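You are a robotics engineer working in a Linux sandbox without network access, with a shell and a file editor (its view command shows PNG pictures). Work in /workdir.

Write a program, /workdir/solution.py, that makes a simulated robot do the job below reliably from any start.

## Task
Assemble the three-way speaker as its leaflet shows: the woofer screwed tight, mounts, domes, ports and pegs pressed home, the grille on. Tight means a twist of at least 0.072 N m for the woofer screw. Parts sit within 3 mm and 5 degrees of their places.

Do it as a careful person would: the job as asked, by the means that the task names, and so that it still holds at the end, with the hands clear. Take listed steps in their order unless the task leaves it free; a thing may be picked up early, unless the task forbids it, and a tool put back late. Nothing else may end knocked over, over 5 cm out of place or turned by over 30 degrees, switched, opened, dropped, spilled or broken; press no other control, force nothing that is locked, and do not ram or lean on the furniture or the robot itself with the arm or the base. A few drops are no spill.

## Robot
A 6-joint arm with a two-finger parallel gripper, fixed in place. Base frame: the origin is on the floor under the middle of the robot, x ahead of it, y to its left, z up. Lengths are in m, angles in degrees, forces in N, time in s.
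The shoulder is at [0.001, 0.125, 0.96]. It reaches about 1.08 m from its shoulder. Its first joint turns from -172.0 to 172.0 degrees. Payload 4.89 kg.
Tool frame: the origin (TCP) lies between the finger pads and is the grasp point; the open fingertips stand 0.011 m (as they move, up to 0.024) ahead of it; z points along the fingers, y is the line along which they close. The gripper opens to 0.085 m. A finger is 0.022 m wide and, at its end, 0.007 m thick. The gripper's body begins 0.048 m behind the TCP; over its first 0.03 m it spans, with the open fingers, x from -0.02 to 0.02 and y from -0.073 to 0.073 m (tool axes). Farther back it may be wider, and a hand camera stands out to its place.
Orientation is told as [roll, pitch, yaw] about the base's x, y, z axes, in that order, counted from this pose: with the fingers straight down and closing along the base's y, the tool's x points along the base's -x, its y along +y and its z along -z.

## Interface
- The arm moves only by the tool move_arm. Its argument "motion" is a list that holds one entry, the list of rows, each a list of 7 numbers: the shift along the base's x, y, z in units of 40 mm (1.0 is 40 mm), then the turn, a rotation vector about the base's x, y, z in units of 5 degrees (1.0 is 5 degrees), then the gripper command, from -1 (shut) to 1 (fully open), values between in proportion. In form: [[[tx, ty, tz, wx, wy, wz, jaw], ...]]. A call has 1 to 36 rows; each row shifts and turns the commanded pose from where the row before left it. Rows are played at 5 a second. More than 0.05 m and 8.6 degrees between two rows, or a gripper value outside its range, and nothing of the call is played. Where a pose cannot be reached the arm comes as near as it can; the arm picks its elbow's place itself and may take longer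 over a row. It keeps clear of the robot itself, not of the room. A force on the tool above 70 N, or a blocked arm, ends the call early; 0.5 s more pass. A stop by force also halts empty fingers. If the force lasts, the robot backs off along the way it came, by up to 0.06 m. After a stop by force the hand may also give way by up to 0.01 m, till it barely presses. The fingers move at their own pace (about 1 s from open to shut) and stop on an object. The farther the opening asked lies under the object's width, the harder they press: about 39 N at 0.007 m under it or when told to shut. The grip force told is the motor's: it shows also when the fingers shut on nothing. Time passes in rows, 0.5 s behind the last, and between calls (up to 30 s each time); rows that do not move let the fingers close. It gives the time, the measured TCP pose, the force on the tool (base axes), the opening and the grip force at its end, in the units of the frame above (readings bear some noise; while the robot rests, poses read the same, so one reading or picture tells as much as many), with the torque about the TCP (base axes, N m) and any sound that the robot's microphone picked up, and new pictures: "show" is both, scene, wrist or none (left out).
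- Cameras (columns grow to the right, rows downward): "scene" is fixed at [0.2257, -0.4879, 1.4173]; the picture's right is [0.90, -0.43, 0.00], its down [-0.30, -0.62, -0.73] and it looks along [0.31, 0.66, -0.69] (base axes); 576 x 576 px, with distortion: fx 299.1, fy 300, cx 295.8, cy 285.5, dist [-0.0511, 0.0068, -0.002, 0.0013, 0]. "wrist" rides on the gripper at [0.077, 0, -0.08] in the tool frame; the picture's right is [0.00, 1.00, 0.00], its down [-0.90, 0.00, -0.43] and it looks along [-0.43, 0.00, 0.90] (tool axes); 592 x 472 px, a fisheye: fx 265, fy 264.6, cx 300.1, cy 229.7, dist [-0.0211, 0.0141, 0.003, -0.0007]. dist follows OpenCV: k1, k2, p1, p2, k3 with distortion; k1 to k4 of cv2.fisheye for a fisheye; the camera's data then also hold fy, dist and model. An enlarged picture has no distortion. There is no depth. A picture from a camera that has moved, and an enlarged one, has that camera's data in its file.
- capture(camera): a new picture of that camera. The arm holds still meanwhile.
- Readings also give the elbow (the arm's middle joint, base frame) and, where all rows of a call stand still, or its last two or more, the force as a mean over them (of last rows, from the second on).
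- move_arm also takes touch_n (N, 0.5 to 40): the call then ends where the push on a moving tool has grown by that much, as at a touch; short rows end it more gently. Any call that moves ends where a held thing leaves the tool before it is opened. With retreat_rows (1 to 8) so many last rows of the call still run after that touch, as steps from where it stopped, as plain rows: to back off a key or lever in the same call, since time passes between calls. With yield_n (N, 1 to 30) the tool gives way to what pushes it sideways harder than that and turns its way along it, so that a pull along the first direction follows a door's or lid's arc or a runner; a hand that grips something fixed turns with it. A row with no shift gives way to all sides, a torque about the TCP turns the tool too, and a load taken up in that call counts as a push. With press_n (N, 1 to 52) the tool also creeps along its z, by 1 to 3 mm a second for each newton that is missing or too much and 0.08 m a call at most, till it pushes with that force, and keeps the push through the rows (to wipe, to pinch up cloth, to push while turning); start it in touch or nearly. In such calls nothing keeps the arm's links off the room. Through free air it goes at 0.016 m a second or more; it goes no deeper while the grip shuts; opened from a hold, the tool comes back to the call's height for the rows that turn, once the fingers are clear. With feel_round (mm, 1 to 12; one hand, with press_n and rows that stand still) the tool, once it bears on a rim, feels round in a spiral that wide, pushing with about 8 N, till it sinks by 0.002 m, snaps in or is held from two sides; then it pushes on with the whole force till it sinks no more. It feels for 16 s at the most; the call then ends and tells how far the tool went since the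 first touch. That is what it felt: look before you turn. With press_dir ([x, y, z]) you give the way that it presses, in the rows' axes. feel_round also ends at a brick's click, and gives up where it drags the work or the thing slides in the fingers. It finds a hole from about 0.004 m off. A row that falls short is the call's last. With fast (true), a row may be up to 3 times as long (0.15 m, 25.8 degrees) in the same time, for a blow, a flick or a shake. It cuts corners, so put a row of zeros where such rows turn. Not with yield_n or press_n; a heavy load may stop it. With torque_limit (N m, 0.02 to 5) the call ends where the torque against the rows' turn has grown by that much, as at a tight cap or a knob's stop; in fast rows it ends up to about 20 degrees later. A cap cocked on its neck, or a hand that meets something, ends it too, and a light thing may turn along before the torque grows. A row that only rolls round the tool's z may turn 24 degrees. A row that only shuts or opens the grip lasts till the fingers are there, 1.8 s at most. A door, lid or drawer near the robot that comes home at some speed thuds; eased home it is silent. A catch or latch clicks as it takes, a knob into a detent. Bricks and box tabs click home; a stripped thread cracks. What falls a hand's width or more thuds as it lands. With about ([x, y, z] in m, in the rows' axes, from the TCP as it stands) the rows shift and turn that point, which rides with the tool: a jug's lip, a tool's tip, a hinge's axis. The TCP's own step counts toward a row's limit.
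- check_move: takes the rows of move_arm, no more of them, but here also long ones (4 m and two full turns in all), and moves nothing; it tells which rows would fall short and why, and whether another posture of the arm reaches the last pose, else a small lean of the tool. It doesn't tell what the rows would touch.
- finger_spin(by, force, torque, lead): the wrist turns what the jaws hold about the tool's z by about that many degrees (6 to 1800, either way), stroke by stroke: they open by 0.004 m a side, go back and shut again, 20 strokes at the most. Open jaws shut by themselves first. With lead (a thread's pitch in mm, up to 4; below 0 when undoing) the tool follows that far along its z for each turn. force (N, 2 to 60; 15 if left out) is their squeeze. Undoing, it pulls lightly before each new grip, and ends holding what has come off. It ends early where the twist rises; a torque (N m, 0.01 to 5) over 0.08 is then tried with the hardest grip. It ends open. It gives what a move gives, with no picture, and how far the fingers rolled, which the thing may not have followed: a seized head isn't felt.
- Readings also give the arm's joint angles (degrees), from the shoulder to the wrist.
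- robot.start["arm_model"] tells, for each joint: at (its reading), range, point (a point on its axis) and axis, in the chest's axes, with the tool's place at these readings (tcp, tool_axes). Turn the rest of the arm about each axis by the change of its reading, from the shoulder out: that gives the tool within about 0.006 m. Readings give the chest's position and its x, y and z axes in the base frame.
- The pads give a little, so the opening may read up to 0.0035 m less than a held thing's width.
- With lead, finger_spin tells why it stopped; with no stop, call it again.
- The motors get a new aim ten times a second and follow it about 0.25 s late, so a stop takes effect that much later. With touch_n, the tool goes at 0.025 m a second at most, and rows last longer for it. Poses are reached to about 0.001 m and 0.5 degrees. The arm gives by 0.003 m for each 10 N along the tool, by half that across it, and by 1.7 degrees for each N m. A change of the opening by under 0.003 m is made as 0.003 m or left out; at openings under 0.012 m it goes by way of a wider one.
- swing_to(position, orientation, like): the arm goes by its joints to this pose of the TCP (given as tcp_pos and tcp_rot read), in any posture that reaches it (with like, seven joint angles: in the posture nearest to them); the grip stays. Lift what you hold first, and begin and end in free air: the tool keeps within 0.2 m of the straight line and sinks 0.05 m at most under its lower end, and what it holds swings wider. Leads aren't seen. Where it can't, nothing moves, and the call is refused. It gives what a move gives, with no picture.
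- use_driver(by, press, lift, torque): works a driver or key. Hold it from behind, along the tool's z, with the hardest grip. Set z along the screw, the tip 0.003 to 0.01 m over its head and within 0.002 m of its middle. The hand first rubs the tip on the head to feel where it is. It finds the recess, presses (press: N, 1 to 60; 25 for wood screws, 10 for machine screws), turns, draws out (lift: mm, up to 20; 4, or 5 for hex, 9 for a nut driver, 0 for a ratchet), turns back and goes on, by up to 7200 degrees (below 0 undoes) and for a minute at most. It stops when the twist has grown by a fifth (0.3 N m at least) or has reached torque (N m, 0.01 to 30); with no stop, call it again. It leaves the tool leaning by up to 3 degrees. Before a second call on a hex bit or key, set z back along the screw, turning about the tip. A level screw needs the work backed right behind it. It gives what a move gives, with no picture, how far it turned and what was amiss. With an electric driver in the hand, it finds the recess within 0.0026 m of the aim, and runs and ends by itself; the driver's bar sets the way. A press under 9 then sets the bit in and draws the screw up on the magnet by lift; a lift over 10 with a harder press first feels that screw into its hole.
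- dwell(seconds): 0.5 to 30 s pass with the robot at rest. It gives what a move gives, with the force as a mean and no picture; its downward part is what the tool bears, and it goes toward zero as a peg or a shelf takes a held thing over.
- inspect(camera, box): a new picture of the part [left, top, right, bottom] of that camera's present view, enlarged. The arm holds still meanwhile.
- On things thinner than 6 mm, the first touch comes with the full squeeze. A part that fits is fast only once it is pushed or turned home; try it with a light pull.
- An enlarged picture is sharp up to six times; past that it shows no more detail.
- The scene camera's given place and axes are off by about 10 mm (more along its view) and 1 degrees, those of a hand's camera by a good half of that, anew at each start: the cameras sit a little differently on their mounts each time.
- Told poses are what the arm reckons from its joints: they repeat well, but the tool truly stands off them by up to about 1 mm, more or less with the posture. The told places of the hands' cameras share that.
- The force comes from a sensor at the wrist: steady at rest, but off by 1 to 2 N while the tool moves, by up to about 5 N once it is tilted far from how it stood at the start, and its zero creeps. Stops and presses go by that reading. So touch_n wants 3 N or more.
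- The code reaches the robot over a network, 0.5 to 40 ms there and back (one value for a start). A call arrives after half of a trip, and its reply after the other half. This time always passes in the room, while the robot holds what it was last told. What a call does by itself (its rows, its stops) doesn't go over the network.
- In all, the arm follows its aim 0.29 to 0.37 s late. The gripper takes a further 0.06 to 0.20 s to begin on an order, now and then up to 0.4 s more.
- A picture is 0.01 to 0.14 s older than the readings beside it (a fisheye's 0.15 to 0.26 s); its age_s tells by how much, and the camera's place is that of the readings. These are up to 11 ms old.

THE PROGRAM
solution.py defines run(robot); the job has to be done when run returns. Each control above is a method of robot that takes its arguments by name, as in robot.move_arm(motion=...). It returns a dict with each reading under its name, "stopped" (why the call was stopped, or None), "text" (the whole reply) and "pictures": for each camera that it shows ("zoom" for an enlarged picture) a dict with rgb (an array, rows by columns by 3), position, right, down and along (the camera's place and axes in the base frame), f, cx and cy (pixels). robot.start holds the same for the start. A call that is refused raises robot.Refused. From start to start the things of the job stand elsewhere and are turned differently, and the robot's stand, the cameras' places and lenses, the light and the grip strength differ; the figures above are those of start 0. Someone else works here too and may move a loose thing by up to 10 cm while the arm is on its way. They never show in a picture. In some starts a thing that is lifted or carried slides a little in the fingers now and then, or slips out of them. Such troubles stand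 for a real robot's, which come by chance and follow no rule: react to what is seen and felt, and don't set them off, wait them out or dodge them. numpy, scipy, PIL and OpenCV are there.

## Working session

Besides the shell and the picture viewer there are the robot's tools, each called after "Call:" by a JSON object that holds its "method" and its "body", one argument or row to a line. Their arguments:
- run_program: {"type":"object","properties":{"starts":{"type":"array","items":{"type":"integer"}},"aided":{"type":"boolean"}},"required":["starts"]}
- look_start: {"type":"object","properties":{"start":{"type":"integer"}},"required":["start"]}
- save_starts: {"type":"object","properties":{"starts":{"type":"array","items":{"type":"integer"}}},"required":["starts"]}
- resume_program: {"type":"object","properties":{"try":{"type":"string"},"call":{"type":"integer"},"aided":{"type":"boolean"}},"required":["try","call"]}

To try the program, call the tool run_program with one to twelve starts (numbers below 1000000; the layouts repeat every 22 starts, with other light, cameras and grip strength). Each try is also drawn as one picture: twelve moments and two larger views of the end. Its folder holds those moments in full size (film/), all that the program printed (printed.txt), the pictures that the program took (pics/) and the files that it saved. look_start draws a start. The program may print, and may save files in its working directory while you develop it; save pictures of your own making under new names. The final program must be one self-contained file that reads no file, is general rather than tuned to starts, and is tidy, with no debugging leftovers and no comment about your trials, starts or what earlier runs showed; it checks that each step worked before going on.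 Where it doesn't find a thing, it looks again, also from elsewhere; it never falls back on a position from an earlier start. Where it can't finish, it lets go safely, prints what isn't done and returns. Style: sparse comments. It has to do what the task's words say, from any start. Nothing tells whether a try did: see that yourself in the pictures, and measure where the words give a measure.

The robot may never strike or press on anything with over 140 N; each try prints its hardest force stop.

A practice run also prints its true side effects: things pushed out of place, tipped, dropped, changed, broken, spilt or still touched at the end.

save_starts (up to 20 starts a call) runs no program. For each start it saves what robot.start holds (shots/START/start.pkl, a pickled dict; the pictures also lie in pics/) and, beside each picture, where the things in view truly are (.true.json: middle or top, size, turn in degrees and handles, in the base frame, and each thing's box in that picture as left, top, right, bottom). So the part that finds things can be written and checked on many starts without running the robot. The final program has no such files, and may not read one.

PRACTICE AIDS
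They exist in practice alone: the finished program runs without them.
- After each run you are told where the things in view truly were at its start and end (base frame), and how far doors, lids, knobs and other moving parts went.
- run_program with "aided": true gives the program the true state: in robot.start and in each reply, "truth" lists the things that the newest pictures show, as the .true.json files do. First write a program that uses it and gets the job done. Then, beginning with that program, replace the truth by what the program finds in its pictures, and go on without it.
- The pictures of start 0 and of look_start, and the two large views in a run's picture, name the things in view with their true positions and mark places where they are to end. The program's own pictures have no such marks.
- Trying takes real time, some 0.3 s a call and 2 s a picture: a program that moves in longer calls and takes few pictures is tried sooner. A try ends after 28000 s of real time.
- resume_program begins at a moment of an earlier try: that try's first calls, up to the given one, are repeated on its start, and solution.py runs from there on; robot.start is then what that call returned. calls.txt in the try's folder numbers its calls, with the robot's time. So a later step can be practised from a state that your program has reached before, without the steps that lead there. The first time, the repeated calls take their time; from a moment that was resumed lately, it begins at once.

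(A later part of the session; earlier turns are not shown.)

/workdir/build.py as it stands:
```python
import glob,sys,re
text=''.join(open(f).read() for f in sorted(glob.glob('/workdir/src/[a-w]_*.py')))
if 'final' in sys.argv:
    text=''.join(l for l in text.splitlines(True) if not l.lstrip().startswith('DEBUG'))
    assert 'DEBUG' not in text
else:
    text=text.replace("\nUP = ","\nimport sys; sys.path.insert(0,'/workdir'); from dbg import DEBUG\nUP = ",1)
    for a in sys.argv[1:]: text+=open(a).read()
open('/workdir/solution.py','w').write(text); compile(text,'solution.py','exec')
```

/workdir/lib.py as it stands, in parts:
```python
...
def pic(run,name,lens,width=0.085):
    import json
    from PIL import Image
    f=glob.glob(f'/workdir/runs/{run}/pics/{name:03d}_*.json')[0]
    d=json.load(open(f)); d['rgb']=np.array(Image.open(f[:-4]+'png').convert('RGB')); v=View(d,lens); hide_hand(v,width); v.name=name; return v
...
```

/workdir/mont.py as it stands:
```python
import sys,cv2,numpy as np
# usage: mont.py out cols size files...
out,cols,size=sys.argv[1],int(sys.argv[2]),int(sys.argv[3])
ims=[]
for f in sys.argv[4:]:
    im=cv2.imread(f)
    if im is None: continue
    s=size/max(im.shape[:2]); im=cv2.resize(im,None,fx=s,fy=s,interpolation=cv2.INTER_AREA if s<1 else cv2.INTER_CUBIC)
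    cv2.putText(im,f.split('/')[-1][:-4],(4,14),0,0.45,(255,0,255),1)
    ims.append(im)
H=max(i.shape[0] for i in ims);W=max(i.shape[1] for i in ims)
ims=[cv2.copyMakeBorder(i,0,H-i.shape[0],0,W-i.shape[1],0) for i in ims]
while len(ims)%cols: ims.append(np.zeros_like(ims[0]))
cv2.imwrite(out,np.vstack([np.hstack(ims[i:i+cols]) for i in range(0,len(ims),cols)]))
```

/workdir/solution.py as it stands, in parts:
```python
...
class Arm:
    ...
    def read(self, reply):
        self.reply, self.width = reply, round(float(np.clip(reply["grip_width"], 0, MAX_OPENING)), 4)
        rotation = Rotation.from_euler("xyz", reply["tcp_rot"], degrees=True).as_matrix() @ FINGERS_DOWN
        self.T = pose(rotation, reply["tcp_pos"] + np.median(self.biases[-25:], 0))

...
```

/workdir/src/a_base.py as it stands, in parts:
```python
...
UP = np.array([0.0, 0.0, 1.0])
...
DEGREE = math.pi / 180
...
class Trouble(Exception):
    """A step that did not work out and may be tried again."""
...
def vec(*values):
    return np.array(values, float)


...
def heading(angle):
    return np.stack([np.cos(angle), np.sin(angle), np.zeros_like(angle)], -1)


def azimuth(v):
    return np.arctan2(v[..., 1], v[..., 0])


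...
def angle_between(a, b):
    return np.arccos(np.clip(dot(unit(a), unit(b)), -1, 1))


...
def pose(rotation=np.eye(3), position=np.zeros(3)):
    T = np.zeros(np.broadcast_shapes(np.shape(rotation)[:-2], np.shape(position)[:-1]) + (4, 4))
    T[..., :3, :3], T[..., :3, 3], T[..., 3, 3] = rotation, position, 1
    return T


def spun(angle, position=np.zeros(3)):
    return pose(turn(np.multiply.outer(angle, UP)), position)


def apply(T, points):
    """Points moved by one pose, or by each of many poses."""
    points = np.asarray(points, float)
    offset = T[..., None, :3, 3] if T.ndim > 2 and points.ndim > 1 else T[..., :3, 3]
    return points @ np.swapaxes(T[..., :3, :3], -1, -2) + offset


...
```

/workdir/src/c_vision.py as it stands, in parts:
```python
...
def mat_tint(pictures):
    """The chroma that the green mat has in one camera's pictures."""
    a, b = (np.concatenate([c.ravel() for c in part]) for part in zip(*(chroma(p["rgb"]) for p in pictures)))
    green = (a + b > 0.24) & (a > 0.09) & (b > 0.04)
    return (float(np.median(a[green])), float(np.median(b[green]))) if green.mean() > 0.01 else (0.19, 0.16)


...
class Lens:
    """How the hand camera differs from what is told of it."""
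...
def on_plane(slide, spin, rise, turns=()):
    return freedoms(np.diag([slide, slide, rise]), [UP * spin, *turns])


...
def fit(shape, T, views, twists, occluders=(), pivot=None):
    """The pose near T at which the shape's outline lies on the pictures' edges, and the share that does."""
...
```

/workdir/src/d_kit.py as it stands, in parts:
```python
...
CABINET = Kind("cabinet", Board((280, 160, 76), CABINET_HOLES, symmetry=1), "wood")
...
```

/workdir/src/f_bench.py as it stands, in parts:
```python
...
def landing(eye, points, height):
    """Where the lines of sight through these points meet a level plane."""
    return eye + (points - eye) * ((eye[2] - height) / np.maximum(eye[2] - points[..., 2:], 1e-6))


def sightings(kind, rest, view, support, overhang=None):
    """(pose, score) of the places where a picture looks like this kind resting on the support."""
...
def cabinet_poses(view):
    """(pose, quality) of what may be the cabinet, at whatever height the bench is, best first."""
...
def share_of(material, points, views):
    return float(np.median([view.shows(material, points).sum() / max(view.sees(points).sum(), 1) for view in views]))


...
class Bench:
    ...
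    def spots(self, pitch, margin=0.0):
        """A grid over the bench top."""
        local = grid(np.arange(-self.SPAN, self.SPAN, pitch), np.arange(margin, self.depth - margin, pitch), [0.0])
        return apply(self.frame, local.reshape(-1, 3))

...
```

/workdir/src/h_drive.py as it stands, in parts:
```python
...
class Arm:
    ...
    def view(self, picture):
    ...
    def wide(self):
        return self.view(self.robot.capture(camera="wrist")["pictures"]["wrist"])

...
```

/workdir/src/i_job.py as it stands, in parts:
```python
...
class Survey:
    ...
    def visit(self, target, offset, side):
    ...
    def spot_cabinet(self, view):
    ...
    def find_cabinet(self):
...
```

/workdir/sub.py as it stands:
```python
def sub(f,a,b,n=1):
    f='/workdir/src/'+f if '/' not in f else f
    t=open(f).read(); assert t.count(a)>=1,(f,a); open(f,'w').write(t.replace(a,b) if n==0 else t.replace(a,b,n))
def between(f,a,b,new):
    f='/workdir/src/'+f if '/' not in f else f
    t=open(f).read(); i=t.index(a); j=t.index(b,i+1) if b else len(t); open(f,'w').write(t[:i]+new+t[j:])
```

View /workdir/v/a.png

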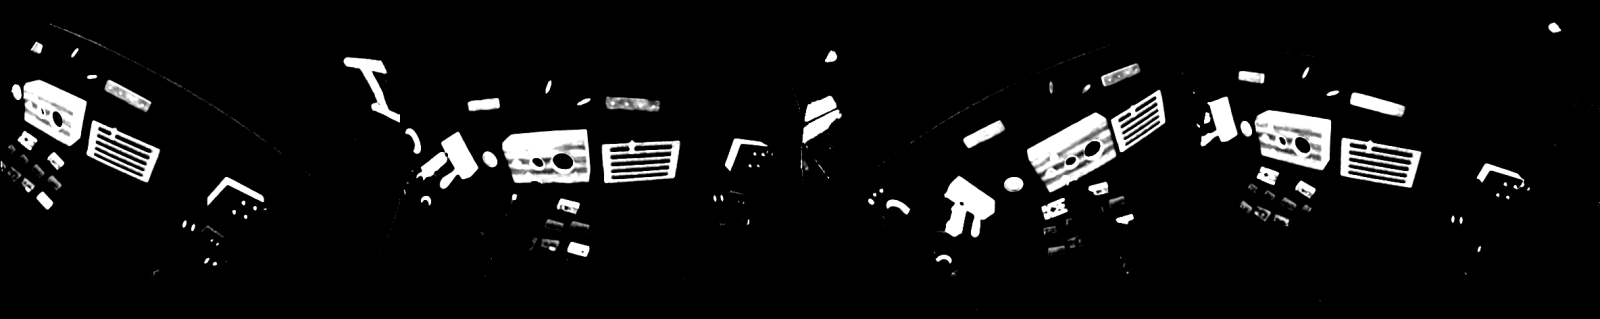

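```bash
cd /workdir; sed -n '/^def on_plane/,/^def calibrate/p' src/c_vision.py; cat > t103.py <<'E'
from lib import *
def new_poses(view,seen,K=3):
    heights=np.arange(0.6,0.9,0.03); rays,fits=[],[]
    for T,_ in sorted(seen,key=second,reverse=True):
        top=apply(T,UP*CABINET.shape.height)
        if len(rays)<K and all(angle_between(top-view.eye,ray)>0.15 for ray in rays):
            rays.append(top-view.eye)
            for h in heights:
                G=pose(T[:3,:3],landing(view.eye,top,h+0.045)-UP*0.045)
                r=max((fit(CABINET.shape,G@spun(a),[view],on_plane(0.01,0.05,0.02)) for a in (0,math.pi)),key=second)
                fits.append(r)
    return fits
for n in (4,14,23,36):
    lens=Lens((0.19,0.16)); v=pic('061_start160',n,lens); lens.tint=mat_tint([{'rgb':v.rgb}])
    t=time.time()
    seen=[e for h in np.arange(0.6,0.9,0.06) for e in sightings(CABINET,0,v,lambda spots: np.full(spots.shape[:-1],h))]
    t1=time.time(); F=new_poses(v,seen); print(n,round(t1-t,1),round(time.time()-t1,1),[f'{T[2,3]:.2f}:{q:.2f}' for T,q in F[:10]],max(map(second,F[10:])))
E
export OMP_NUM_THREADS=1 OPENBLAS_NUM_THREADS=1; time python3 t103.py
```

```text
def on_plane(slide, spin, rise, turns=()):
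    return freedoms(np.diag([slide, slide, rise]), [UP * spin, *turns])


def twisted(T, twist, pivot):
    return shifted(swivelled(T, turn(twist[3:]), pivot), twist[:3])


def fit(shape, T, views, twists, occluders=(), pivot=None):
    """The pose near T at which the shape's outline lies on the pictures' edges, and the share that does."""
    pivot = apply(T, shape.middle) if pivot is None else pivot
    extent = norm(norm(twists[:, :3]) + shape.radius * norm(twists[:, 3:]))
    pixel = min((view.pixel_size(pivot) for view in views), default=1.0)
    random = np.random.default_rng(0)
    state = np.zeros(len(twists))

    def survey(reach):
        now = twisted(T, state @ twists, pivot)
        found = [Edges(view, shape, now, reach, occluders) for view in views]
        found = [edges for edges in found if len(edges.points)]
        return found, [edges.rates(twists, pivot + state @ twists[:, :3]) for edges in found]

    spread = 1.0
    while spread * extent / pixel > 1.2:
        found, rates = survey(min(2.5 * spread * extent / pixel + 2, 150))
        if not found:
            return T, 0.0
        guesses, scatter = np.zeros((1, len(twists))), spread
        for _ in range(3):
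            guesses = np.repeat(guesses, 1200 // len(guesses), 0)
            guesses = guesses + scatter * random.normal(size=guesses.shape)
            width = max(0.16 * scatter * extent / pixel, 0.8)
            score = sum(edges.agreement(rate @ guesses.T, width) for edges, rate in zip(found, rates))
            score = score - 0.004 * score.max() * ((state + guesses) ** 2).sum(1)
            guesses, scatter = guesses[np.argsort(-score)[:20]], scatter * 0.4
        state += guesses[0]
        spread *= 0.2
    for width in (2.0, 1.5, 1.2, 1.0):
        found, rates = survey(4)
        if not found:
            return T, 0.0
        offsets, weights = (np.concatenate(x) for x in zip(*(edges.nearest(width) for edges in found)))
        rate, change = np.vstack(rates), np.zeros(len(twists))
        for _ in range(4):
            trust = weights / (1 + ((offsets - rate @ change) / (0.6 * width)) ** 2)
            change = np.linalg.solve(rate.T @ (rate * trust[:, None]) + 4 * np.eye(len(twists)),
                                     rate.T @ (trust * offsets) - 4 * state)
        state += change
    hits = (weights > 0.2) & (np.abs(offsets - rate @ change) < max(1.2, 0.00025 / pixel))
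    return twisted(T, state @ twists, pivot), hits.sum() / max(len(hits), 40)


def calibrate(views, shape, T, doubt, height=None):
4 3.5 2.0 ['0.57:0.33', '0.65:0.26', '0.65:0.37', '0.70:0.72', '0.72:0.86', '0.72:0.79', '0.79:0.31', '0.80:0.30', '0.81:0.30', '0.83:0.25'] 0.4619164619164619
14 4.3 1.9 ['0.63:0.21', '0.65:0.23', '0.69:0.36', '0.71:0.80', '0.72:0.77', '0.72:0.75', '0.73:0.51', '0.79:0.31', '0.84:0.24', '0.88:0.19'] 0.47174447174447176
23 4.0 1.9 ['0.59:0.37', '0.61:0.36', '0.65:0.47', '0.66:0.41', '0.67:0.41', '0.72:0.35', '0.75:0.27', '0.80:0.27', '0.80:0.27', '0.81:0.29'] 0.7623762376237624
36 3.6 1.5 ['0.57:0.29', '0.65:0.24', '0.68:0.40', '0.71:0.81', '0.72:0.84', '0.72:0.79', '0.76:0.29', '0.79:0.33', '0.80:0.27', '0.88:0.25'] 0.49385749385749383
real	0m23.310s
user	0m22.693s
sys	0m0.590s
```

```bash
cd /workdir; cat > _ed.py <<'E'
from sub import *
between('f_bench.py','def cabinet_poses(view):','def share_of(','''def cabinet_poses(view):
    """(pose, quality) of what may be the cabinet, at whatever height the bench is, best first."""
    heights, rays, guesses = np.arange(0.6, 0.9, 0.03), [], []
    seen = [entry for height in heights[::2]
            for entry in sightings(CABINET, 0, view, lambda spots: np.full(spots.shape[:-1], height))]
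    for T, _ in sorted(seen, key=second, reverse=True):
        top = apply(T, UP * CABINET.shape.height)
        if len(rays) < 4 and all(angle_between(top - view.eye, ray) > 0.15 for ray in rays):
            rays.append(top - view.eye)
            guesses += [pose(T[:3, :3], landing(view.eye, top, height + rise) - UP * rise)
                        for height, rise in product(heights, vec(0.55, 1) * CABINET.shape.height)]
    fits = [fit(CABINET.shape, T @ spun(half_turn), [view], on_plane(0.01, 0.05, 0.02))
            for T, half_turn in product(guesses, (0, math.pi))]
    return sorted(fits, key=second, reverse=True)


''')
between('i_job.py','    def find_cabinet(self):','    def run(self):','''    def find_cabinet(self):
        T, ahead = self.spot_cabinet(self.arm.wide()), azimuth(self.arm.robot.start["tcp_pos"] - self.base)
        for bearing in ahead + vec(0, 30, -30, 60, -60, 15, -15, 90, -90) * DEGREE:
            way = heading(bearing)
            target, offset = self.base + 0.8 * way - 0.2 * UP, 0.5 * UP - 0.28 * way
            with suppress(Trouble):
                if T is None and self.visit(target, offset, bearing + math.pi):
                    T = self.spot_cabinet(self.arm.wide())
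        if T is None:
            raise Trouble("the cabinet was not found", tries=4)
        return T

''')
E
python3 _ed.py; cat > t104.py <<'E'
from lib import *
import json
runs=sorted(glob.glob('runs/061*')+glob.glob('runs/05[567]*'),reverse=True)[int(sys.argv[1])::2]
for d in runs:
    run=d[5:]; fs=sorted(glob.glob(d+'/pics/*.json'))[2:]
    # wide pictures up to the one that was followed by the survey
    calls=[l.split() for l in open(d+'/calls.txt') if l[0].isdigit()]
    wides=[int(f.split('/')[-1][:3]) for f in fs if 'wrist' in f][:2]
    out=[]; t=time.time()
    for n in wides:
        lens=Lens((0.19,0.16)); v=pic(run,n,lens); lens.tint=mat_tint([{'rgb':v.rgb}])
        F=cabinet_poses(v); T,q=F[0] if F else (pose(),0)
        out.append(f'#{n} q {q:.2f} {T[:3,3].round(2)} {azimuth(T[:3,0])/DEGREE:.0f}')
        if q>.65 and len(out)==1 and run[:3]!='061': break
    print(run,''.join(c[3][0] for c in calls[:12]),out,round(time.time()-t),flush=True)
E
export OMP_NUM_THREADS=1 OPENBLAS_NUM_THREADS=1; (timeout 170 python3 t104.py 0 > o1 2>&1 & timeout 170 python3 t104.py 1 > o2 2>&1; wait); cat o1 o2 | sort
```

```text
055_start133 cmcimcimcimc ['#1 q 0.47 [ 0.25 -0.28  0.67] -68', '#4 q 0.89 [0.76 0.48 0.72] 137'] 14
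055_start134 ciimcimcimci ['#1 q 0.95 [0.73 0.24 0.71] 46'] 6
055_start135 ciimcmciiimc ['#1 q 0.41 [0.72 0.37 0.7 ] 132', '#6 q 0.82 [0.8  0.43 0.71] 132'] 14
055_start136 cimcimcimcim ['#1 q 0.43 [0.55 0.64 0.63] 43', '#5 q 0.92 [0.8  0.46 0.72] 145'] 14
055_start137 ciiimcimcimc ['#1 q 0.50 [0.56 0.6  0.6 ] 136', '#7 q 0.83 [0.74 0.32 0.71] -45'] 15
055_start138 cmcmcimcimci ['#1 q 0.57 [0.63 0.33 0.8 ] 137', '#4 q 0.95 [0.75 0.47 0.72] -41'] 14
056_start139 cimcimcimcim ['#1 q 0.98 [0.69 0.41 0.72] -45'] 8
056_start141 cmcimcimcimc ['#1 q 0.45 [0.59 0.55 0.66] 139', '#4 q 0.91 [0.75 0.39 0.71] -45'] 15
056_start142 cmcimcimcimc ['#1 q 0.37 [0.67 0.58 0.66] -48', '#4 q 0.38 [0.72 0.45 0.76] 138'] 15
056_start143 cimcimcimcim ['#1 q 0.84 [0.59 0.48 0.72] -38'] 7
056_start144 cimcimcimcim ['#1 q 0.98 [0.69 0.42 0.73] 57'] 7
056_start145 cimcimcimcim ['#1 q 0.83 [0.67 0.39 0.71] -45'] 7
057_start147 cimcimcimcim ['#1 q 0.97 [0.67 0.39 0.71] -45'] 8
057_start149 ciiimcimcimc ['#1 q 0.51 [0.54 0.64 0.63] 147', '#7 q 0.64 [0.76 0.32 0.72] 135'] 17
057_start150 cmcimcimcimc ['#1 q 0.69 [0.78 0.35 0.72] -45'] 7
057_start151 cimcimcimcim ['#1 q 0.85 [0.37 0.65 0.72] 1'] 8
057_start154 ciiimcimcimc ['#1 q 0.61 [0.52 0.8  0.58] 154', '#7 q 0.89 [0.76 0.53 0.7 ] 45'] 17
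057_start155 ciiimcimcimc ['#1 q 0.43 [0.5  0.68 0.66] 138', '#7 q 0.62 [0.75 0.47 0.73] 137'] 18
061_start156 cmcimcimcimc ['#1 q 0.99 [0.74 0.24 0.7 ] 46', '#4 q 0.93 [0.75 0.24 0.7 ] 46'] 16
061_start157 cmcmcimcimci ['#1 q 0.35 [0.75 0.44 0.72] -45', '#4 q 0.43 [0.88 0.42 0.72] 40'] 15
061_start158 cmcmcmcmcimc ['#1 q 0.35 [0.64 0.18 0.89] -33', '#4 q 0.34 [0.85 0.46 0.7 ] 56'] 15
061_start159 ciiimcimcimc ['#1 q 0.96 [0.75 0.32 0.72] -45', '#7 q 0.79 [0.75 0.32 0.72] -45'] 16
061_start160 cmcimciiimci ['#1 q 0.46 [0.5  0.75 0.66] 139', '#4 q 0.85 [0.75 0.48 0.71] -40'] 14
061_start162 cmcmcimcimci ['#1 q 0.41 [0.58 0.32 0.81] -51', '#4 q 0.91 [0.75 0.43 0.71] -44'] 14
```

```bash
cd /workdir && grep -n "def cabinet_poses" -A60 src/f_bench.py | head -150 && cat t104.py
```

```text
65:def cabinet_poses(view):
66-    """(pose, quality) of what may be the cabinet, at whatever height the bench is, best first."""
67-    heights, rays, guesses = np.arange(0.6, 0.9, 0.03), [], []
68-    seen = [entry for height in heights[::2]
69-            for entry in sightings(CABINET, 0, view, lambda spots: np.full(spots.shape[:-1], height))]
70-    for T, _ in sorted(seen, key=second, reverse=True):
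71-        top = apply(T, UP * CABINET.shape.height)
72-        if len(rays) < 4 and all(angle_between(top - view.eye, ray) > 0.15 for ray in rays):
73-            rays.append(top - view.eye)
74-            guesses += [pose(T[:3, :3], landing(view.eye, top, height + rise) - UP * rise)
75-                        for height, rise in product(heights, vec(0.55, 1) * CABINET.shape.height)]
76-    fits = [fit(CABINET.shape, T @ spun(half_turn), [view], on_plane(0.01, 0.05, 0.02))
77-            for T, half_turn in product(guesses, (0, math.pi))]
78-    return sorted(fits, key=second, reverse=True)
79-
80-
81-def share_of(material, points, views):
82-    return float(np.median([view.shows(material, points).sum() / max(view.sees(points).sum(), 1) for view in views]))
83-
84-
85-def match_colour(thing, views, twists):
86-    """The pose near the thing's own at which the most of it has its colour in all the pictures."""
87-    arms, random = thing.skin[::len(thing.skin) // 80 + 1] - thing.centre, np.random.default_rng(0)
88-    states = np.zeros((1, len(twists)))
89-    for scatter in (1, 0.5, 0.25, 0.12):
90-        states = np.repeat(states, 600 // len(states), 0)
91-        states = states + scatter * random.normal(size=states.shape)
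92-        moves = states @ twists
93-        points = apply(pose(turn(moves[:, 3:]), thing.centre + moves[:, :3]), arms)
94-        score = sum(np.where(view.sees(points), view.shows(thing.kind.colour, points), 0.7).mean(1) for view in views)
95-        states = states[np.argsort(0.004 * dot(states, states) - score)[:15]]
96-    return twisted(thing.T, states[0] @ twists, thing.centre)
97-
98-
99-class Bench:
100-    """The bench top, the things on it that are recognised, and the space that the others may fill."""
101-    CELL, SPAN, TALLEST = 0.006, 0.78, 0.33
102-    ORIGIN = vec(-SPAN, -0.06, 0)
103-
104-    def __init__(self, cabinet, base, views):
105-        self.cabinet, self.things, self.base, self.top = cabinet, [cabinet], base, cabinet.T[2, 3]
106-        span = np.arange(-0.9, 0.9, 0.01)
107-        spots = grid(cabinet.T[0, 3] + span, cabinet.T[1, 3] + span, [self.top])[:, :, 0]
108-        votes = sum(view.shows("mat", spots) for view in views)
109-        labels, _ = ndimage.label(ndimage.binary_opening(votes > 1.5, np.ones((3, 3))))
110-        mat = spots[labels == np.bincount(labels[labels > 0]).argmax()]
111-        corners = cv2.boxPoints(cv2.minAreaRect(mat[:, :2].astype(np.float32)))
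112-        along = max(corners[1] - corners[0], corners[2] - corners[1], key=norm)
113-        back = unit(vec(-along[1], along[0], 0))
114-        back *= np.sign(back @ (cabinet.centre - base))
115-        front, rear = np.percentile((mat - cabinet.T[:3, 3]) @ back, [0.1, 99.9])
116-        self.frame = pose(axes(UP, np.cross(back, UP)), cabinet.T[:3, 3] + back * front)
117-        self.depth = rear - front
118-        size = vec(self.SPAN, self.depth + 0.03, self.TALLEST + 0.06) - self.ORIGIN
119-        self.filled, self.field = np.zeros(np.ceil(size / self.CELL).astype(int), bool), None
120-
121-    def centres(self, cells):
122-        """The places of cells of the clutter's grid, given by their flat indices."""
123-        return apply(self.frame, self.ORIGIN + self.CELL * np.column_stack(np.unravel_index(cells, self.filled.shape)))
124-
125-    def move_cabinet(self, T):
from lib import *
import json
runs=sorted(glob.glob('runs/061*')+glob.glob('runs/05[567]*'),reverse=True)[int(sys.argv[1])::2]
for d in runs:
    run=d[5:]; fs=sorted(glob.glob(d+'/pics/*.json'))[2:]
    # wide pictures up to the one that was followed by the survey
    calls=[l.split() for l in open(d+'/calls.txt') if l[0].isdigit()]
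    wides=[int(f.split('/')[-1][:3]) for f in fs if 'wrist' in f][:2]
    out=[]; t=time.time()
    for n in wides:
        lens=Lens((0.19,0.16)); v=pic(run,n,lens); lens.tint=mat_tint([{'rgb':v.rgb}])
        F=cabinet_poses(v); T,q=F[0] if F else (pose(),0)
        out.append(f'#{n} q {q:.2f} {T[:3,3].round(2)} {azimuth(T[:3,0])/DEGREE:.0f}')
        if q>.65 and len(out)==1 and run[:3]!='061': break
    print(run,''.join(c[3][0] for c in calls[:12]),out,round(time.time()-t),flush=True)
```

```bash
cd /workdir && grep -n "def cabinet_poses" -A50 old/src_final061/f_bench.py | head -90; grep -n "def find_cabinet" -A50 src/f_bench.py
```

```text
65:def cabinet_poses(view):
66-    """(pose, quality) of what may be the cabinet, at whatever height the bench is, best first."""
67-    seen = [entry for height in np.arange(0.6, 0.9, 0.03)
68-            for entry in sightings(CABINET, 0, view, lambda spots: np.full(spots.shape[:-1], height))]
69-    fits = [fit(CABINET.shape, T @ spun(half_turn), [view], on_plane(0.01, 0.05, 0.02))
70-            for T, _ in sorted(seen, key=second, reverse=True)[:8] for half_turn in (0, math.pi)]
71-    return sorted(fits, key=second, reverse=True)
72-
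73-
74-def share_of(material, points, views):
75-    return float(np.median([view.shows(material, points).sum() / max(view.sees(points).sum(), 1) for view in views]))
76-
77-
78-def match_colour(thing, views, twists):
79-    """The pose near the thing's own at which the most of it has its colour in all the pictures."""
80-    arms, random = thing.skin[::len(thing.skin) // 80 + 1] - thing.centre, np.random.default_rng(0)
81-    states = np.zeros((1, len(twists)))
82-    for scatter in (1, 0.5, 0.25, 0.12):
83-        states = np.repeat(states, 600 // len(states), 0)
84-        states = states + scatter * random.normal(size=states.shape)
85-        moves = states @ twists
86-        points = apply(pose(turn(moves[:, 3:]), thing.centre + moves[:, :3]), arms)
87-        score = sum(np.where(view.sees(points), view.shows(thing.kind.colour, points), 0.7).mean(1) for view in views)
88-        states = states[np.argsort(0.004 * dot(states, states) - score)[:15]]
89-    return twisted(thing.T, states[0] @ twists, thing.centre)
90-
91-
92-class Bench:
93-    """The bench top, the things on it that are recognised, and the space that the others may fill."""
94-    CELL, SPAN, TALLEST = 0.006, 0.78, 0.33
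95-    ORIGIN = vec(-SPAN, -0.06, 0)
96-
97-    def __init__(self, cabinet, base, views):
98-        self.cabinet, self.things, self.base, self.top = cabinet, [cabinet], base, cabinet.T[2, 3]
99-        span = np.arange(-0.9, 0.9, 0.01)
100-        spots = grid(cabinet.T[0, 3] + span, cabinet.T[1, 3] + span, [self.top])[:, :, 0]
101-        votes = sum(view.shows("mat", spots) for view in views)
102-        labels, _ = ndimage.label(ndimage.binary_opening(votes > 1.5, np.ones((3, 3))))
103-        mat = spots[labels == np.bincount(labels[labels > 0]).argmax()]
104-        corners = cv2.boxPoints(cv2.minAreaRect(mat[:, :2].astype(np.float32)))
105-        along = max(corners[1] - corners[0], corners[2] - corners[1], key=norm)
106-        back = unit(vec(-along[1], along[0], 0))
107-        back *= np.sign(back @ (cabinet.centre - base))
108-        front, rear = np.percentile((mat - cabinet.T[:3, 3]) @ back, [0.1, 99.9])
109-        self.frame = pose(axes(UP, np.cross(back, UP)), cabinet.T[:3, 3] + back * front)
110-        self.depth = rear - front
111-        size = vec(self.SPAN, self.depth + 0.03, self.TALLEST + 0.06) - self.ORIGIN
112-        self.filled, self.field = np.zeros(np.ceil(size / self.CELL).astype(int), bool), None
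113-
114-    def centres(self, cells):
115-        """The places of cells of the clutter's grid, given by their flat indices."""
```

```bash
cd /workdir && cat > _ed.py <<'EOF'
from sub import *
between('src/f_bench.py','    heights, rays, guesses = np.arange(0.6, 0.9, 0.03), [], []','        top = apply(T, UP * CABINET.shape.height)','''    heights, rays = np.arange(0.6, 0.9, 0.03), []
    seen = [entry for height in heights
            for entry in sightings(CABINET, 0, view, lambda spots: np.full(spots.shape[:-1], height))]
    seen = [T for T, _ in sorted(seen, key=second, reverse=True)]
    guesses = seen[:8]
    for T in seen:
''')
EOF
cat sub.py; python3 _ed.py; sed -n 60,85p src/f_bench.py; grep -n "def find_cabinet" -A40 src/*.py
```

```text
def sub(f,a,b,n=1):
    f='/workdir/src/'+f if '/' not in f else f
    t=open(f).read(); assert t.count(a)>=1,(f,a); open(f,'w').write(t.replace(a,b) if n==0 else t.replace(a,b,n))
def between(f,a,b,new):
    f='/workdir/src/'+f if '/' not in f else f
    t=open(f).read(); i=t.index(a); j=t.index(b,i+1) if b else len(t); open(f,'w').write(t[:i]+new+t[j:])
                        & (best > np.maximum(ndimage.minimum_filter(best, size) + 0.01, 0.15)))
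    T = shifted(kind.rests[rest], -level(apply(kind.rests[rest], kind.shape.middle)))
    return [(spun(kernels[which[i, j]][0], spots[i, j]) @ T, best[i, j]) for i, j in peaks]


def cabinet_poses(view):
    """(pose, quality) of what may be the cabinet, at whatever height the bench is, best first."""
    heights, rays = np.arange(0.6, 0.9, 0.03), []
    seen = [entry for height in heights
            for entry in sightings(CABINET, 0, view, lambda spots: np.full(spots.shape[:-1], height))]
    seen = [T for T, _ in sorted(seen, key=second, reverse=True)]
    guesses = seen[:8]
    for T in seen:
        top = apply(T, UP * CABINET.shape.height)
        if len(rays) < 4 and all(angle_between(top - view.eye, ray) > 0.15 for ray in rays):
            rays.append(top - view.eye)
            guesses += [pose(T[:3, :3], landing(view.eye, top, height + rise) - UP * rise)
                        for height, rise in product(heights, vec(0.55, 1) * CABINET.shape.height)]
    fits = [fit(CABINET.shape, T @ spun(half_turn), [view], on_plane(0.01, 0.05, 0.02))
            for T, half_turn in product(guesses, (0, math.pi))]
    return sorted(fits, key=second, reverse=True)


def share_of(material, points, views):
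    return float(np.median([view.shows(material, points).sum() / max(view.sees(points).sum(), 1) for view in views]))

src/i_job.py:43:    def find_cabinet(self):
src/i_job.py-44-        T, ahead = self.spot_cabinet(self.arm.wide()), azimuth(self.arm.robot.start["tcp_pos"] - self.base)
src/i_job.py-45-        for bearing in ahead + vec(0, 30, -30, 60, -60, 15, -15, 90, -90) * DEGREE:
src/i_job.py-46-            way = heading(bearing)
src/i_job.py-47-            target, offset = self.base + 0.8 * way - 0.2 * UP, 0.5 * UP - 0.28 * way
src/i_job.py-48-            with suppress(Trouble):
src/i_job.py-49-                if T is None and self.visit(target, offset, bearing + math.pi):
src/i_job.py-50-                    T = self.spot_cabinet(self.arm.wide())
src/i_job.py-51-        if T is None:
src/i_job.py-52-            raise Trouble("the cabinet was not found", tries=4)
src/i_job.py-53-        return T
src/i_job.py-54-
src/i_job.py-55-    def run(self):
src/i_job.py-56-        T = self.find_cabinet()
src/i_job.py-57-        self.ceiling = T[2, 3] + self.HEADROOM
src/i_job.py-58-        top = apply(T, UP * CABINET.shape.height)
src/i_job.py-59-        ahead = azimuth(top - self.base)
src/i_job.py-60-        for out, left, up, side in self.STATIONS:
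src/i_job.py-61-            self.record(top, turn(UP * ahead) @ vec(out, left, up), ahead + side * DEGREE)
src/i_job.py-62-        self.arm.lens.tint = mat_tint([{"rgb": view.rgb} for view in self.wides])
src/i_job.py-63-        T = calibrate(self.zooms + self.wides, CABINET.shape, T, 0.012)
src/i_job.py-64-        bench = Bench(Thing(CABINET, T), self.base, self.wides)
src/i_job.py-65-        for tile in bench.tiles():
src/i_job.py-66-            way, far = unit(level(tile - self.base)), norm(level(tile - self.base)) > 0.8
src/i_job.py-67-            offset, side = (UP * 0.43, 35) if far else (UP * 0.41 - 0.06 * way, 180)
src/i_job.py-68-            self.record(tile, offset, azimuth(way) + side * DEGREE)
src/i_job.py-69-        views = self.zooms + self.wides
src/i_job.py-70-        bench = Bench(Thing(CABINET, calibrate(views, CABINET.shape, T, 0.003)), self.base, self.wides)
src/i_job.py-71-        bench.detect([GRILLE, *BLOCKS], views)
src/i_job.py-72-        bench.detect(PARTS, views)
src/i_job.py-73-        bench.carve(views)
src/i_job.py-74-        return bench, views
src/i_job.py-75-
src/i_job.py-76-
src/i_job.py-77-# ---------------------------------------------------------------- the job
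src/i_job.py-78-
src/i_job.py-79-class Job:
src/i_job.py-80-    TRIES = 12
src/i_job.py-81-
src/i_job.py-82-    def __init__(self, robot):
src/i_job.py-83-        self.arm, self.setbacks = Arm(robot), (Trouble, robot.Refused)
```

```bash
cd /workdir && export OMP_NUM_THREADS=1 OPENBLAS_NUM_THREADS=1 && sed -e "s|^runs=.*|runs=glob.glob('runs/'+sys.argv[1])|" t104.py > t105.py && (timeout 100 python3 t105.py '061_start160' & timeout 100 python3 t105.py '056_start142'; wait); python3 build.py final && awk 'length>120' solution.py | wc -l; wc -l solution.py; python3 -c "import ast;ast.parse(open('solution.py').read())"; sed -n 20,43p src/i_job.py
```

```text
056_start142 cmcimcimcimc ['#1 q 0.91 [0.77 0.47 0.71] -42'] 8
061_start160 cmcimciiimci ['#1 q 0.46 [0.5  0.75 0.66] 139', '#4 q 0.85 [0.75 0.48 0.71] -40'] 18
0
2408 solution.py
            tool = pose(axes(target - eye, heading(side - math.pi / 2)), eye) @ inverse(CAMERA_MOUNT)
            start, tool = (shifted(T, UP * max(self.ceiling - lowest_point(T, MAX_OPENING), 0)) for T in (arm.T, tool))
            if arm.kinematics.solve(tool)[1]:
                arm.glide(arm.kinematics.path([arm.T, start, tool]))
                return True
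        return False

    def record(self, target, offset, side):
        if self.visit(target, offset, side):
            self.wides.append(self.arm.wide())
            self.zooms.append(self.arm.zoom(target, 0.175))

    def spot_cabinet(self, view):
        self.arm.lens.tint = mat_tint([{"rgb": view.rgb}])
        for guess, quality in cabinet_poses(view)[:3]:
            if quality > 0.4:
                zoom = self.arm.zoom(apply(guess, UP * CABINET.shape.height), 0.2)
                T, quality = max((fit(CABINET.shape, guess @ spun(half_turn), [zoom], on_plane(0.004, 0.02, 0.008))
                                  for half_turn in (0, math.pi)), key=second)
                if quality > 0.65:
                    return T
        return None

    def find_cabinet(self):
```

```bash
cd /workdir && cp solution.py old/final_062.py && rm -rf old/src_final062 && cp -r src old/src_final062
```

```text
(no output)
```

Call:
{"method": "run_program", "body": {
  "starts": [182,168,170,174,175,176]
}}

```text
start 182: the program ran to its end; ended at 1272 s after 651 calls; force stops 0; side effects: none; picture: runs/063_start182/film.png
truly, at the start (base frame, m): three-way cabinet middle [0.749, 0.474, 0.758], turned -40.0 degrees; square woofer middle [0.926, 0.315, 0.753], turned -165.0 degrees; slatted grille middle [0.533, 0.726, 0.725], turned -39.0 degrees; woofer screw middle [0.655, 0.223, 0.723], turned -56.0 degrees; woofer screw middle [0.662, 0.347, 0.723], turned -43.0 degrees; midrange mount middle [0.346, 0.66, 0.74], turned 135.0 degrees; dome midrange middle [0.796, 0.25, 0.739], turned -43.0 degrees; tweeter mount middle [0.619, 0.404, 0.735], turned -4.0 degrees; dome tweeter middle [0.892, 0.154, 0.734], turned 134.0 degrees; bass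 port middle [0.498, 0.391, 0.736], turned 20.0 degrees; bass port middle [0.706, 0.279, 0.736], turned 63.0 degrees; grille peg middle [0.516, 0.643, 0.737], turned -146.0 degrees; grille peg middle [0.663, 0.68, 0.737], turned 177.0 degrees; grille peg middle [0.533, 0.43, 0.727], turned 160.0 degrees; grille peg middle [0.576, 0.318, 0.727], turned -156.0 degrees; screw block middle [0.788, 0.166, 0.73], turned -45.0 degrees
truly, at the end (base frame, m): three-way cabinet middle [0.749, 0.474, 0.758], turned -41.0 degrees; square woofer middle [0.702, 0.515, 0.785], turned -130.0 degrees; slatted grille middle [0.749, 0.474, 0.831], turned -40.0 degrees; midrange mount middle [0.767, 0.459, 0.782], turned 94.0 degrees; dome midrange middle [0.767, 0.459, 0.795], turned -22.0 degrees; tweeter mount middle [0.825, 0.409, 0.787], turned -15.0 degrees; dome tweeter middle [0.825, 0.409, 0.8], turned 153.0 degrees; bass port middle [0.769, 0.393, 0.778], turned -129.0 degrees; bass port middle [0.832, 0.467, 0.778], turned 151.0 degrees; grille peg middle [0.802, 0.342, 0.812], turned 155.0 degrees; grille peg middle [0.61, 0.506, 0.812], turned -154.0 degrees; grille peg middle [0.696, 0.607, 0.812], turned 158.0 degrees; leaflet middle [0.985, 0.651, 0.853], turned -45.0 degrees; screw block middle [0.788, 0.166, 0.73], turned -45.0 degrees
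the peg was not gripped; trying again
The speaker is assembled.

start 168: the program ran to its end; ended at 1455 s after 705 calls; force stops 0; side effects: none; picture: runs/063_start168/film.png
truly, at the start (base frame, m): three-way cabinet middle [0.742, 0.318, 0.758], turned -45.0 degrees; square woofer middle [0.991, 0.256, 0.753], turned 123.0 degrees; slatted grille middle [0.504, 0.542, 0.725], turned -50.0 degrees; woofer screw middle [0.503, 0.226, 0.723], turned 154.0 degrees; midrange mount middle [0.589, 0.268, 0.74], turned -8.0 degrees; dome midrange middle [0.899, -0.082, 0.739], turned -50.0 degrees; tweeter mount middle [0.799, 0.095, 0.735], turned 37.0 degrees; dome tweeter middle [0.771, -0.037, 0.734], turned -134.0 degrees; bass port middle [0.895, 0.128, 0.736], turned -53.0 degrees; bass port middle [0.64, 0.152, 0.736], turned 5.0 degrees; grille peg middle [0.384, 0.307, 0.727], turned 178.0 degrees; grille peg middle [0.519, 0.38, 0.727], turned -165.0 degrees; grille peg middle [0.374, 0.337, 0.727], turned -133.0 degrees; grille peg middle [0.606, 0.396, 0.727], turned 119.0 degrees
truly, at the end (base frame, m): three-way cabinet middle [0.738, 0.317, 0.758], turned -46.0 degrees; square woofer middle [0.694, 0.362, 0.785], turned 134.0 degrees; slatted grille middle [0.738, 0.317, 0.831], turned -46.0 degrees; midrange mount middle [0.755, 0.3, 0.782], turned -24.0 degrees; dome midrange middle [0.755, 0.3, 0.795], turned -21.0 degrees; tweeter mount middle [0.808, 0.246, 0.787], turned 53.0 degrees; dome tweeter middle [0.808, 0.246, 0.8], turned -104.0 degrees; bass port middle [0.75, 0.235, 0.778], turned 58.0 degrees; bass port middle [0.821, 0.303, 0.778], turned 118.0 degrees; grille peg middle [0.779, 0.181,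 0.812], turned -180.0 degrees; grille peg middle [0.873, 0.274, 0.812], turned 118.0 degrees; leaflet middle [0.845, 0.544, 0.853], turned -51.0 degrees; screw block middle [0.788, 0.025, 0.73], turned -45.0 degrees
truly, parts that move: way bar (green end pushed in: it drives in; red: o slides from -5 (shut) to 5 (open) mm: 5 at the start, 5 to 5 on the way, 5 at the end
stopped in row 2: the held thing left the tool; trying again
The speaker is assembled.

start 170: the program ran to its end; ended at 1422 s after 664 calls; force stops 0; side effects: none; picture: runs/063_start170/film.png
truly, at the start (base frame, m): three-way cabinet middle [0.495, -0.566, 0.758], turned -135.0 degrees; square woofer middle [0.411, -0.795, 0.753], turned 27.0 degrees; slatted grille middle [0.804, -0.41, 0.725], turned -158.0 degrees; woofer screw middle [0.277, -0.61, 0.723], turned -143.0 degrees; woofer screw middle [0.325, -0.639, 0.723], turned 171.0 degrees; woofer screw middle [0.336, -0.857, 0.723], turned -66.0 degrees; midrange mount middle [0.647, -0.613, 0.74], turned -106.0 degrees; dome midrange middle [0.285, -0.744, 0.739], turned 6.0 degrees; tweeter mount middle [0.438, -0.389, 0.735], turned -33.0 degrees; dome tweeter middle [0.061, -0.698, 0.734], turned 117.0 degrees; bass port middle [0.305, -0.487, 0.736], turned 71.0 degrees; bass port middle [0.387, -0.506, 0.736], turned -126.0 degrees; grille peg middle [0.732, -0.496, 0.736], turned 14.0 degrees; grille peg middle [0.736, -0.4, 0.736], turned -163.0 degrees; grille peg middle [0.836, -0.363, 0.727], turned 109.0 degrees; grille peg middle [0.467, -0.28, 0.727], turned -17.0 degrees
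truly, at the end (base frame, m): three-way cabinet middle [0.495, -0.566, 0.758], turned -135.0 degrees; square woofer middle [0.539, -0.521, 0.785], turned 45.0 degrees; slatted grille middle [0.495, -0.565, 0.831], turned -135.0 degrees; midrange mount middle [0.478, -0.583, 0.782], turned -89.0 degrees; dome midrange middle [0.478, -0.583, 0.795], turned 21.0 degrees; tweeter mount middle [0.424, -0.636, 0.787], turned -48.0 degrees; dome tweeter middle [0.424, -0.636, 0.8], turned 147.0 degrees; bass port middle [0.482, -0.648, 0.778], turned 48.0 degrees; bass port middle [0.412, -0.579, 0.778], turned 72.0 degrees; grille peg middle [0.453, -0.701, 0.812], turned -151.0 degrees; grille peg middle [0.359, -0.608, 0.812], turned -16.0 degrees; leaflet middle [0.631, -0.849, 0.853], turned -135.0 degrees; electric cross screwdriver middle [0.155, -0.754, 0.879], turned -50.0 degrees; screw block middle [0.202, -0.612, 0.73], turned -135.0 degrees; cross screwdriver middle [0.209, -0.817, 0.821], turned -50.0 degrees; peg block middle [0.573, -0.247, 0.73], turned -135.0 degrees
The speaker is assembled.

start 174: the program ran to its end; ended at 1510 s after 704 calls; force stops 0; side effects: none; picture: runs/063_start174/film.png
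truly, at the start (base frame, m): three-way cabinet middle [0.636, -0.354, 0.758], turned -135.0 degrees; square woofer middle [0.515, -0.523, 0.753], turned -134.0 degrees; slatted grille middle [0.877, -0.088, 0.725], turned -127.0 degrees; midrange mount middle [0.594, -0.16, 0.74], turned 130.0 degrees; dome midrange middle [0.44, -0.447, 0.739], turned -108.0 degrees; tweeter mount middle [0.558, -0.255, 0.735], turned -128.0 degrees; dome tweeter middle [0.249, -0.593, 0.734], turned -42.0 degrees; bass port middle [0.472, -0.298, 0.736], turned -180.0 degrees; bass port middle [0.399, -0.281, 0.736], turned 50.0 degrees; grille peg middle [0.876, 0.005, 0.735], turned -118.0 degrees; grille peg middle [0.812, -0.15, 0.737], turned -21.0 degrees; grille peg middle [0.922, -0.034, 0.727], turned -36.0 degrees; grille peg middle [0.739, 0.06, 0.727], turned 154.0 degrees; electric cross screwdriver middle [0.418, -0.624, 0.879], turned -39.0 degrees; way bar (green end pushed in: it drives in; red: o middle [0.415, -0.628, 0.828], slid to 0.005 (shut -0.005, open 0.005); cross screwdriver middle [0.483, -0.676, 0.821], turned -39.0 degrees
truly, at the end (base frame, m): three-way cabinet middle [0.636, -0.353, 0.758], turned -135.0 degrees; square woofer middle [0.681, -0.309, 0.785], turned -135.0 degrees; slatted grille middle [0.637, -0.353, 0.831], turned -135.0 degrees; midrange mount middle [0.619, -0.37, 0.782], turned 86.0 degrees; dome midrange middle [0.619, -0.37, 0.795], turned -93.0 degrees; tweeter mount middle [0.565, -0.424, 0.787], turned -143.0 degrees; dome tweeter middle [0.565, -0.424, 0.8], turned -10.0 degrees; bass port middle [0.553, -0.366, 0.778], turned 72.0 degrees; bass port middle [0.623, -0.436, 0.778], turned 104.0 degrees; grille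 peg middle [0.594, -0.489, 0.812], turned -89.0 degrees; grille peg middle [0.5, -0.395, 0.812], turned -163.0 degrees; electric cross screwdriver middle [0.419, -0.626, 0.879], turned -53.0 degrees; leaflet middle [0.897, -0.521, 0.853], turned -139.0 degrees; cross screwdriver middle [0.483, -0.676, 0.821], turned -39.0 degrees; screw block middle [0.343, -0.4, 0.73], turned -135.0 degrees; peg block middle [0.714, -0.035, 0.73], turned -135.0 degrees
truly, parts that move: way bar (green end pushed in: it drives in; red: o slides from -5 (shut) to 5 (open) mm: 5 at the start, 5 to 5 on the way, 5 at the end
the woofer is not where it was; trying again
The speaker is assembled.

start 175: the program ran to its end; ended at 1411 s after 676 calls; force stops 0; side effects: none; picture: runs/063_start175/film.png
truly, at the start (base frame, m): three-way cabinet middle [0.8, 0.1, 0.758], turned -90.0 degrees; square woofer middle [0.836, -0.116, 0.753], turned -171.0 degrees; slatted grille middle [0.792, 0.463, 0.725], turned -112.0 degrees; midrange mount middle [0.649, 0.208, 0.74], turned 170.0 degrees; dome midrange middle [0.614, 0.036, 0.739], turned -159.0 degrees; tweeter mount middle [0.621, 0.122, 0.735], turned -65.0 degrees; dome tweeter middle [0.682, -0.187, 0.734], turned -82.0 degrees; bass port middle [0.561, -0.075, 0.736], turned -30.0 degrees; bass port middle [0.947, -0.109, 0.736], turned -42.0 degrees; grille peg middle [0.583, 0.394, 0.727], turned 137.0 degrees; grille peg middle [0.566, 0.343, 0.727], turned -98.0 degrees; grille peg middle [0.769, 0.382, 0.737], turned -177.0 degrees; electric cross screwdriver middle [0.672, -0.308, 0.879], turned 2.0 degrees; way bar (green end pushed in: it drives in; red: o middle [0.672, -0.312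, 0.828], slid to 0.005 (shut -0.005, open 0.005); electric cross screwdriver shaft middle [0.671, -0.307, 0.775], turned to 0.0 degrees (shut 0.0, open 360.0); screw block middle [0.625, -0.14, 0.73], turned -90.0 degrees
truly, at the end (base frame, m): three-way cabinet middle [0.8, 0.098, 0.758], turned -90.0 degrees; square woofer middle [0.8, 0.16, 0.785], turned 180.0 degrees; slatted grille middle [0.8, 0.098, 0.831], turned -90.0 degrees; midrange mount middle [0.8, 0.074, 0.782], turned 126.0 degrees; dome midrange middle [0.8, 0.074, 0.795], turned -158.0 degrees; tweeter mount middle [0.799, -0.002, 0.787], turned -81.0 degrees; dome tweeter middle [0.799, -0.002, 0.8], turned -69.0 degrees; bass port middle [0.849, 0.03, 0.778], turned 105.0 degrees; bass port middle [0.751, 0.031, 0.778], turned 93.0 degrees; grille peg middle [0.734, 0.225, 0.812], turned -166.0 degrees; grille peg middle [0.733, -0.027, 0.812], turned 179.0 degrees; leaflet middle [1.112, 0.162, 0.853], turned -91.0 degrees; screw block middle [0.625, -0.14, 0.73], turned -90.0 degrees
truly, parts that move: way bar (green end pushed in: it drives in; red: o slides from -5 (shut) to 5 (open) mm: 5 at the start, 5 to 5 on the way, 5 at the end; electric cross screwdriver shaft turns from 0 (shut) to 360 (open) degrees: 0 at the start, 0 to 0 on the way, 0 at the end
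The speaker is assembled.

start 176: the program ran to its end; ended at 1349 s after 662 calls; force stops 0; side effects: none; picture: runs/063_start176/film.png
truly, at the start (base frame, m): three-way cabinet middle [0.761, 0.528, 0.758], turned 45.0 degrees; square woofer middle [0.876, 0.364, 0.753], turned -53.0 degrees; slatted grille middle [0.513, 0.739, 0.725], turned -26.0 degrees; midrange mount middle [0.521, 0.38, 0.74], turned -158.0 degrees; dome midrange middle [0.834, 0.237, 0.739], turned -73.0 degrees; tweeter mount middle [0.692, 0.255, 0.735], turned -67.0 degrees; dome tweeter middle [0.788, 0.08, 0.734], turned 165.0 degrees; bass port middle [0.604, 0.266, 0.736], turned 62.0 degrees; bass port middle [0.947, 0.056, 0.736], turned -11.0 degrees; grille peg middle [0.539, 0.661, 0.737], turned 7.0 degrees; grille peg middle [0.575, 0.703, 0.736], turned 64.0 degrees; grille peg middle [0.598, 0.727, 0.737], turned 115.0 degrees; grille peg middle [0.485, 0.648, 0.732], turned -92.0 degrees; peg block middle [0.424, 0.537, 0.73], turned -45.0 degrees
truly, at the end (base frame, m): three-way cabinet middle [0.755, 0.521, 0.758], turned 45.0 degrees; square woofer middle [0.712, 0.477, 0.785], turned -45.0 degrees; slatted grille middle [0.755, 0.521, 0.831], turned -134.0 degrees; midrange mount middle [0.772, 0.538, 0.782], turned -157.0 degrees; dome midrange middle [0.772, 0.538, 0.795], turned -57.0 degrees; tweeter mount middle [0.825, 0.592, 0.787], turned 171.0 degrees; dome tweeter middle [0.825, 0.592, 0.8], turned -164.0 degrees; bass port middle [0.768, 0.604, 0.778], turned 164.0 degrees; bass port middle [0.838, 0.535, 0.778], turned -120.0 degrees; grille peg middle [0.796, 0.657, 0.812], turned -164.0 degrees; grille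 peg middle [0.89, 0.564, 0.812], turned -150.0 degrees; leaflet middle [0.959, 0.692, 0.853], turned -45.0 degrees; peg block middle [0.424, 0.537, 0.73], turned -45.0 degrees
the woofer is not where it was; trying again
The speaker is assembled.
```

```bash
cd /workdir && ls runs/063_start182 runs/063_start182/film; for d in runs/063*; do echo $d; cat $d/printed.txt | tail -5; grep -c finger_spin $d/calls.txt; done; python3 mont.py v/m.jpg 3 560 $(for d in runs/063*; do ls $d/film/* | tail -1; done)
```

```text
runs/063_start182:
calls.txt
film
film.png
pics
printed.txt
solution.py

runs/063_start182/film:
00_0s.png
01_43s.png
02_97s.png
03_146s.png
04_224s.png
05_318s.png
06_392s.png
07_548s.png
08_754s.png
09_982s.png
10_1101s.png
11_1272s.png
runs/063_start168
stopped in row 2: the held thing left the tool; trying again
The speaker is assembled.
0
runs/063_start170
The speaker is assembled.
0
runs/063_start174
the woofer is not where it was; trying again
The speaker is assembled.
0
runs/063_start175
The speaker is assembled.
0
runs/063_start176
the woofer is not where it was; trying again
The speaker is assembled.
0
runs/063_start182
the peg was not gripped; trying again
The speaker is assembled.
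0
```

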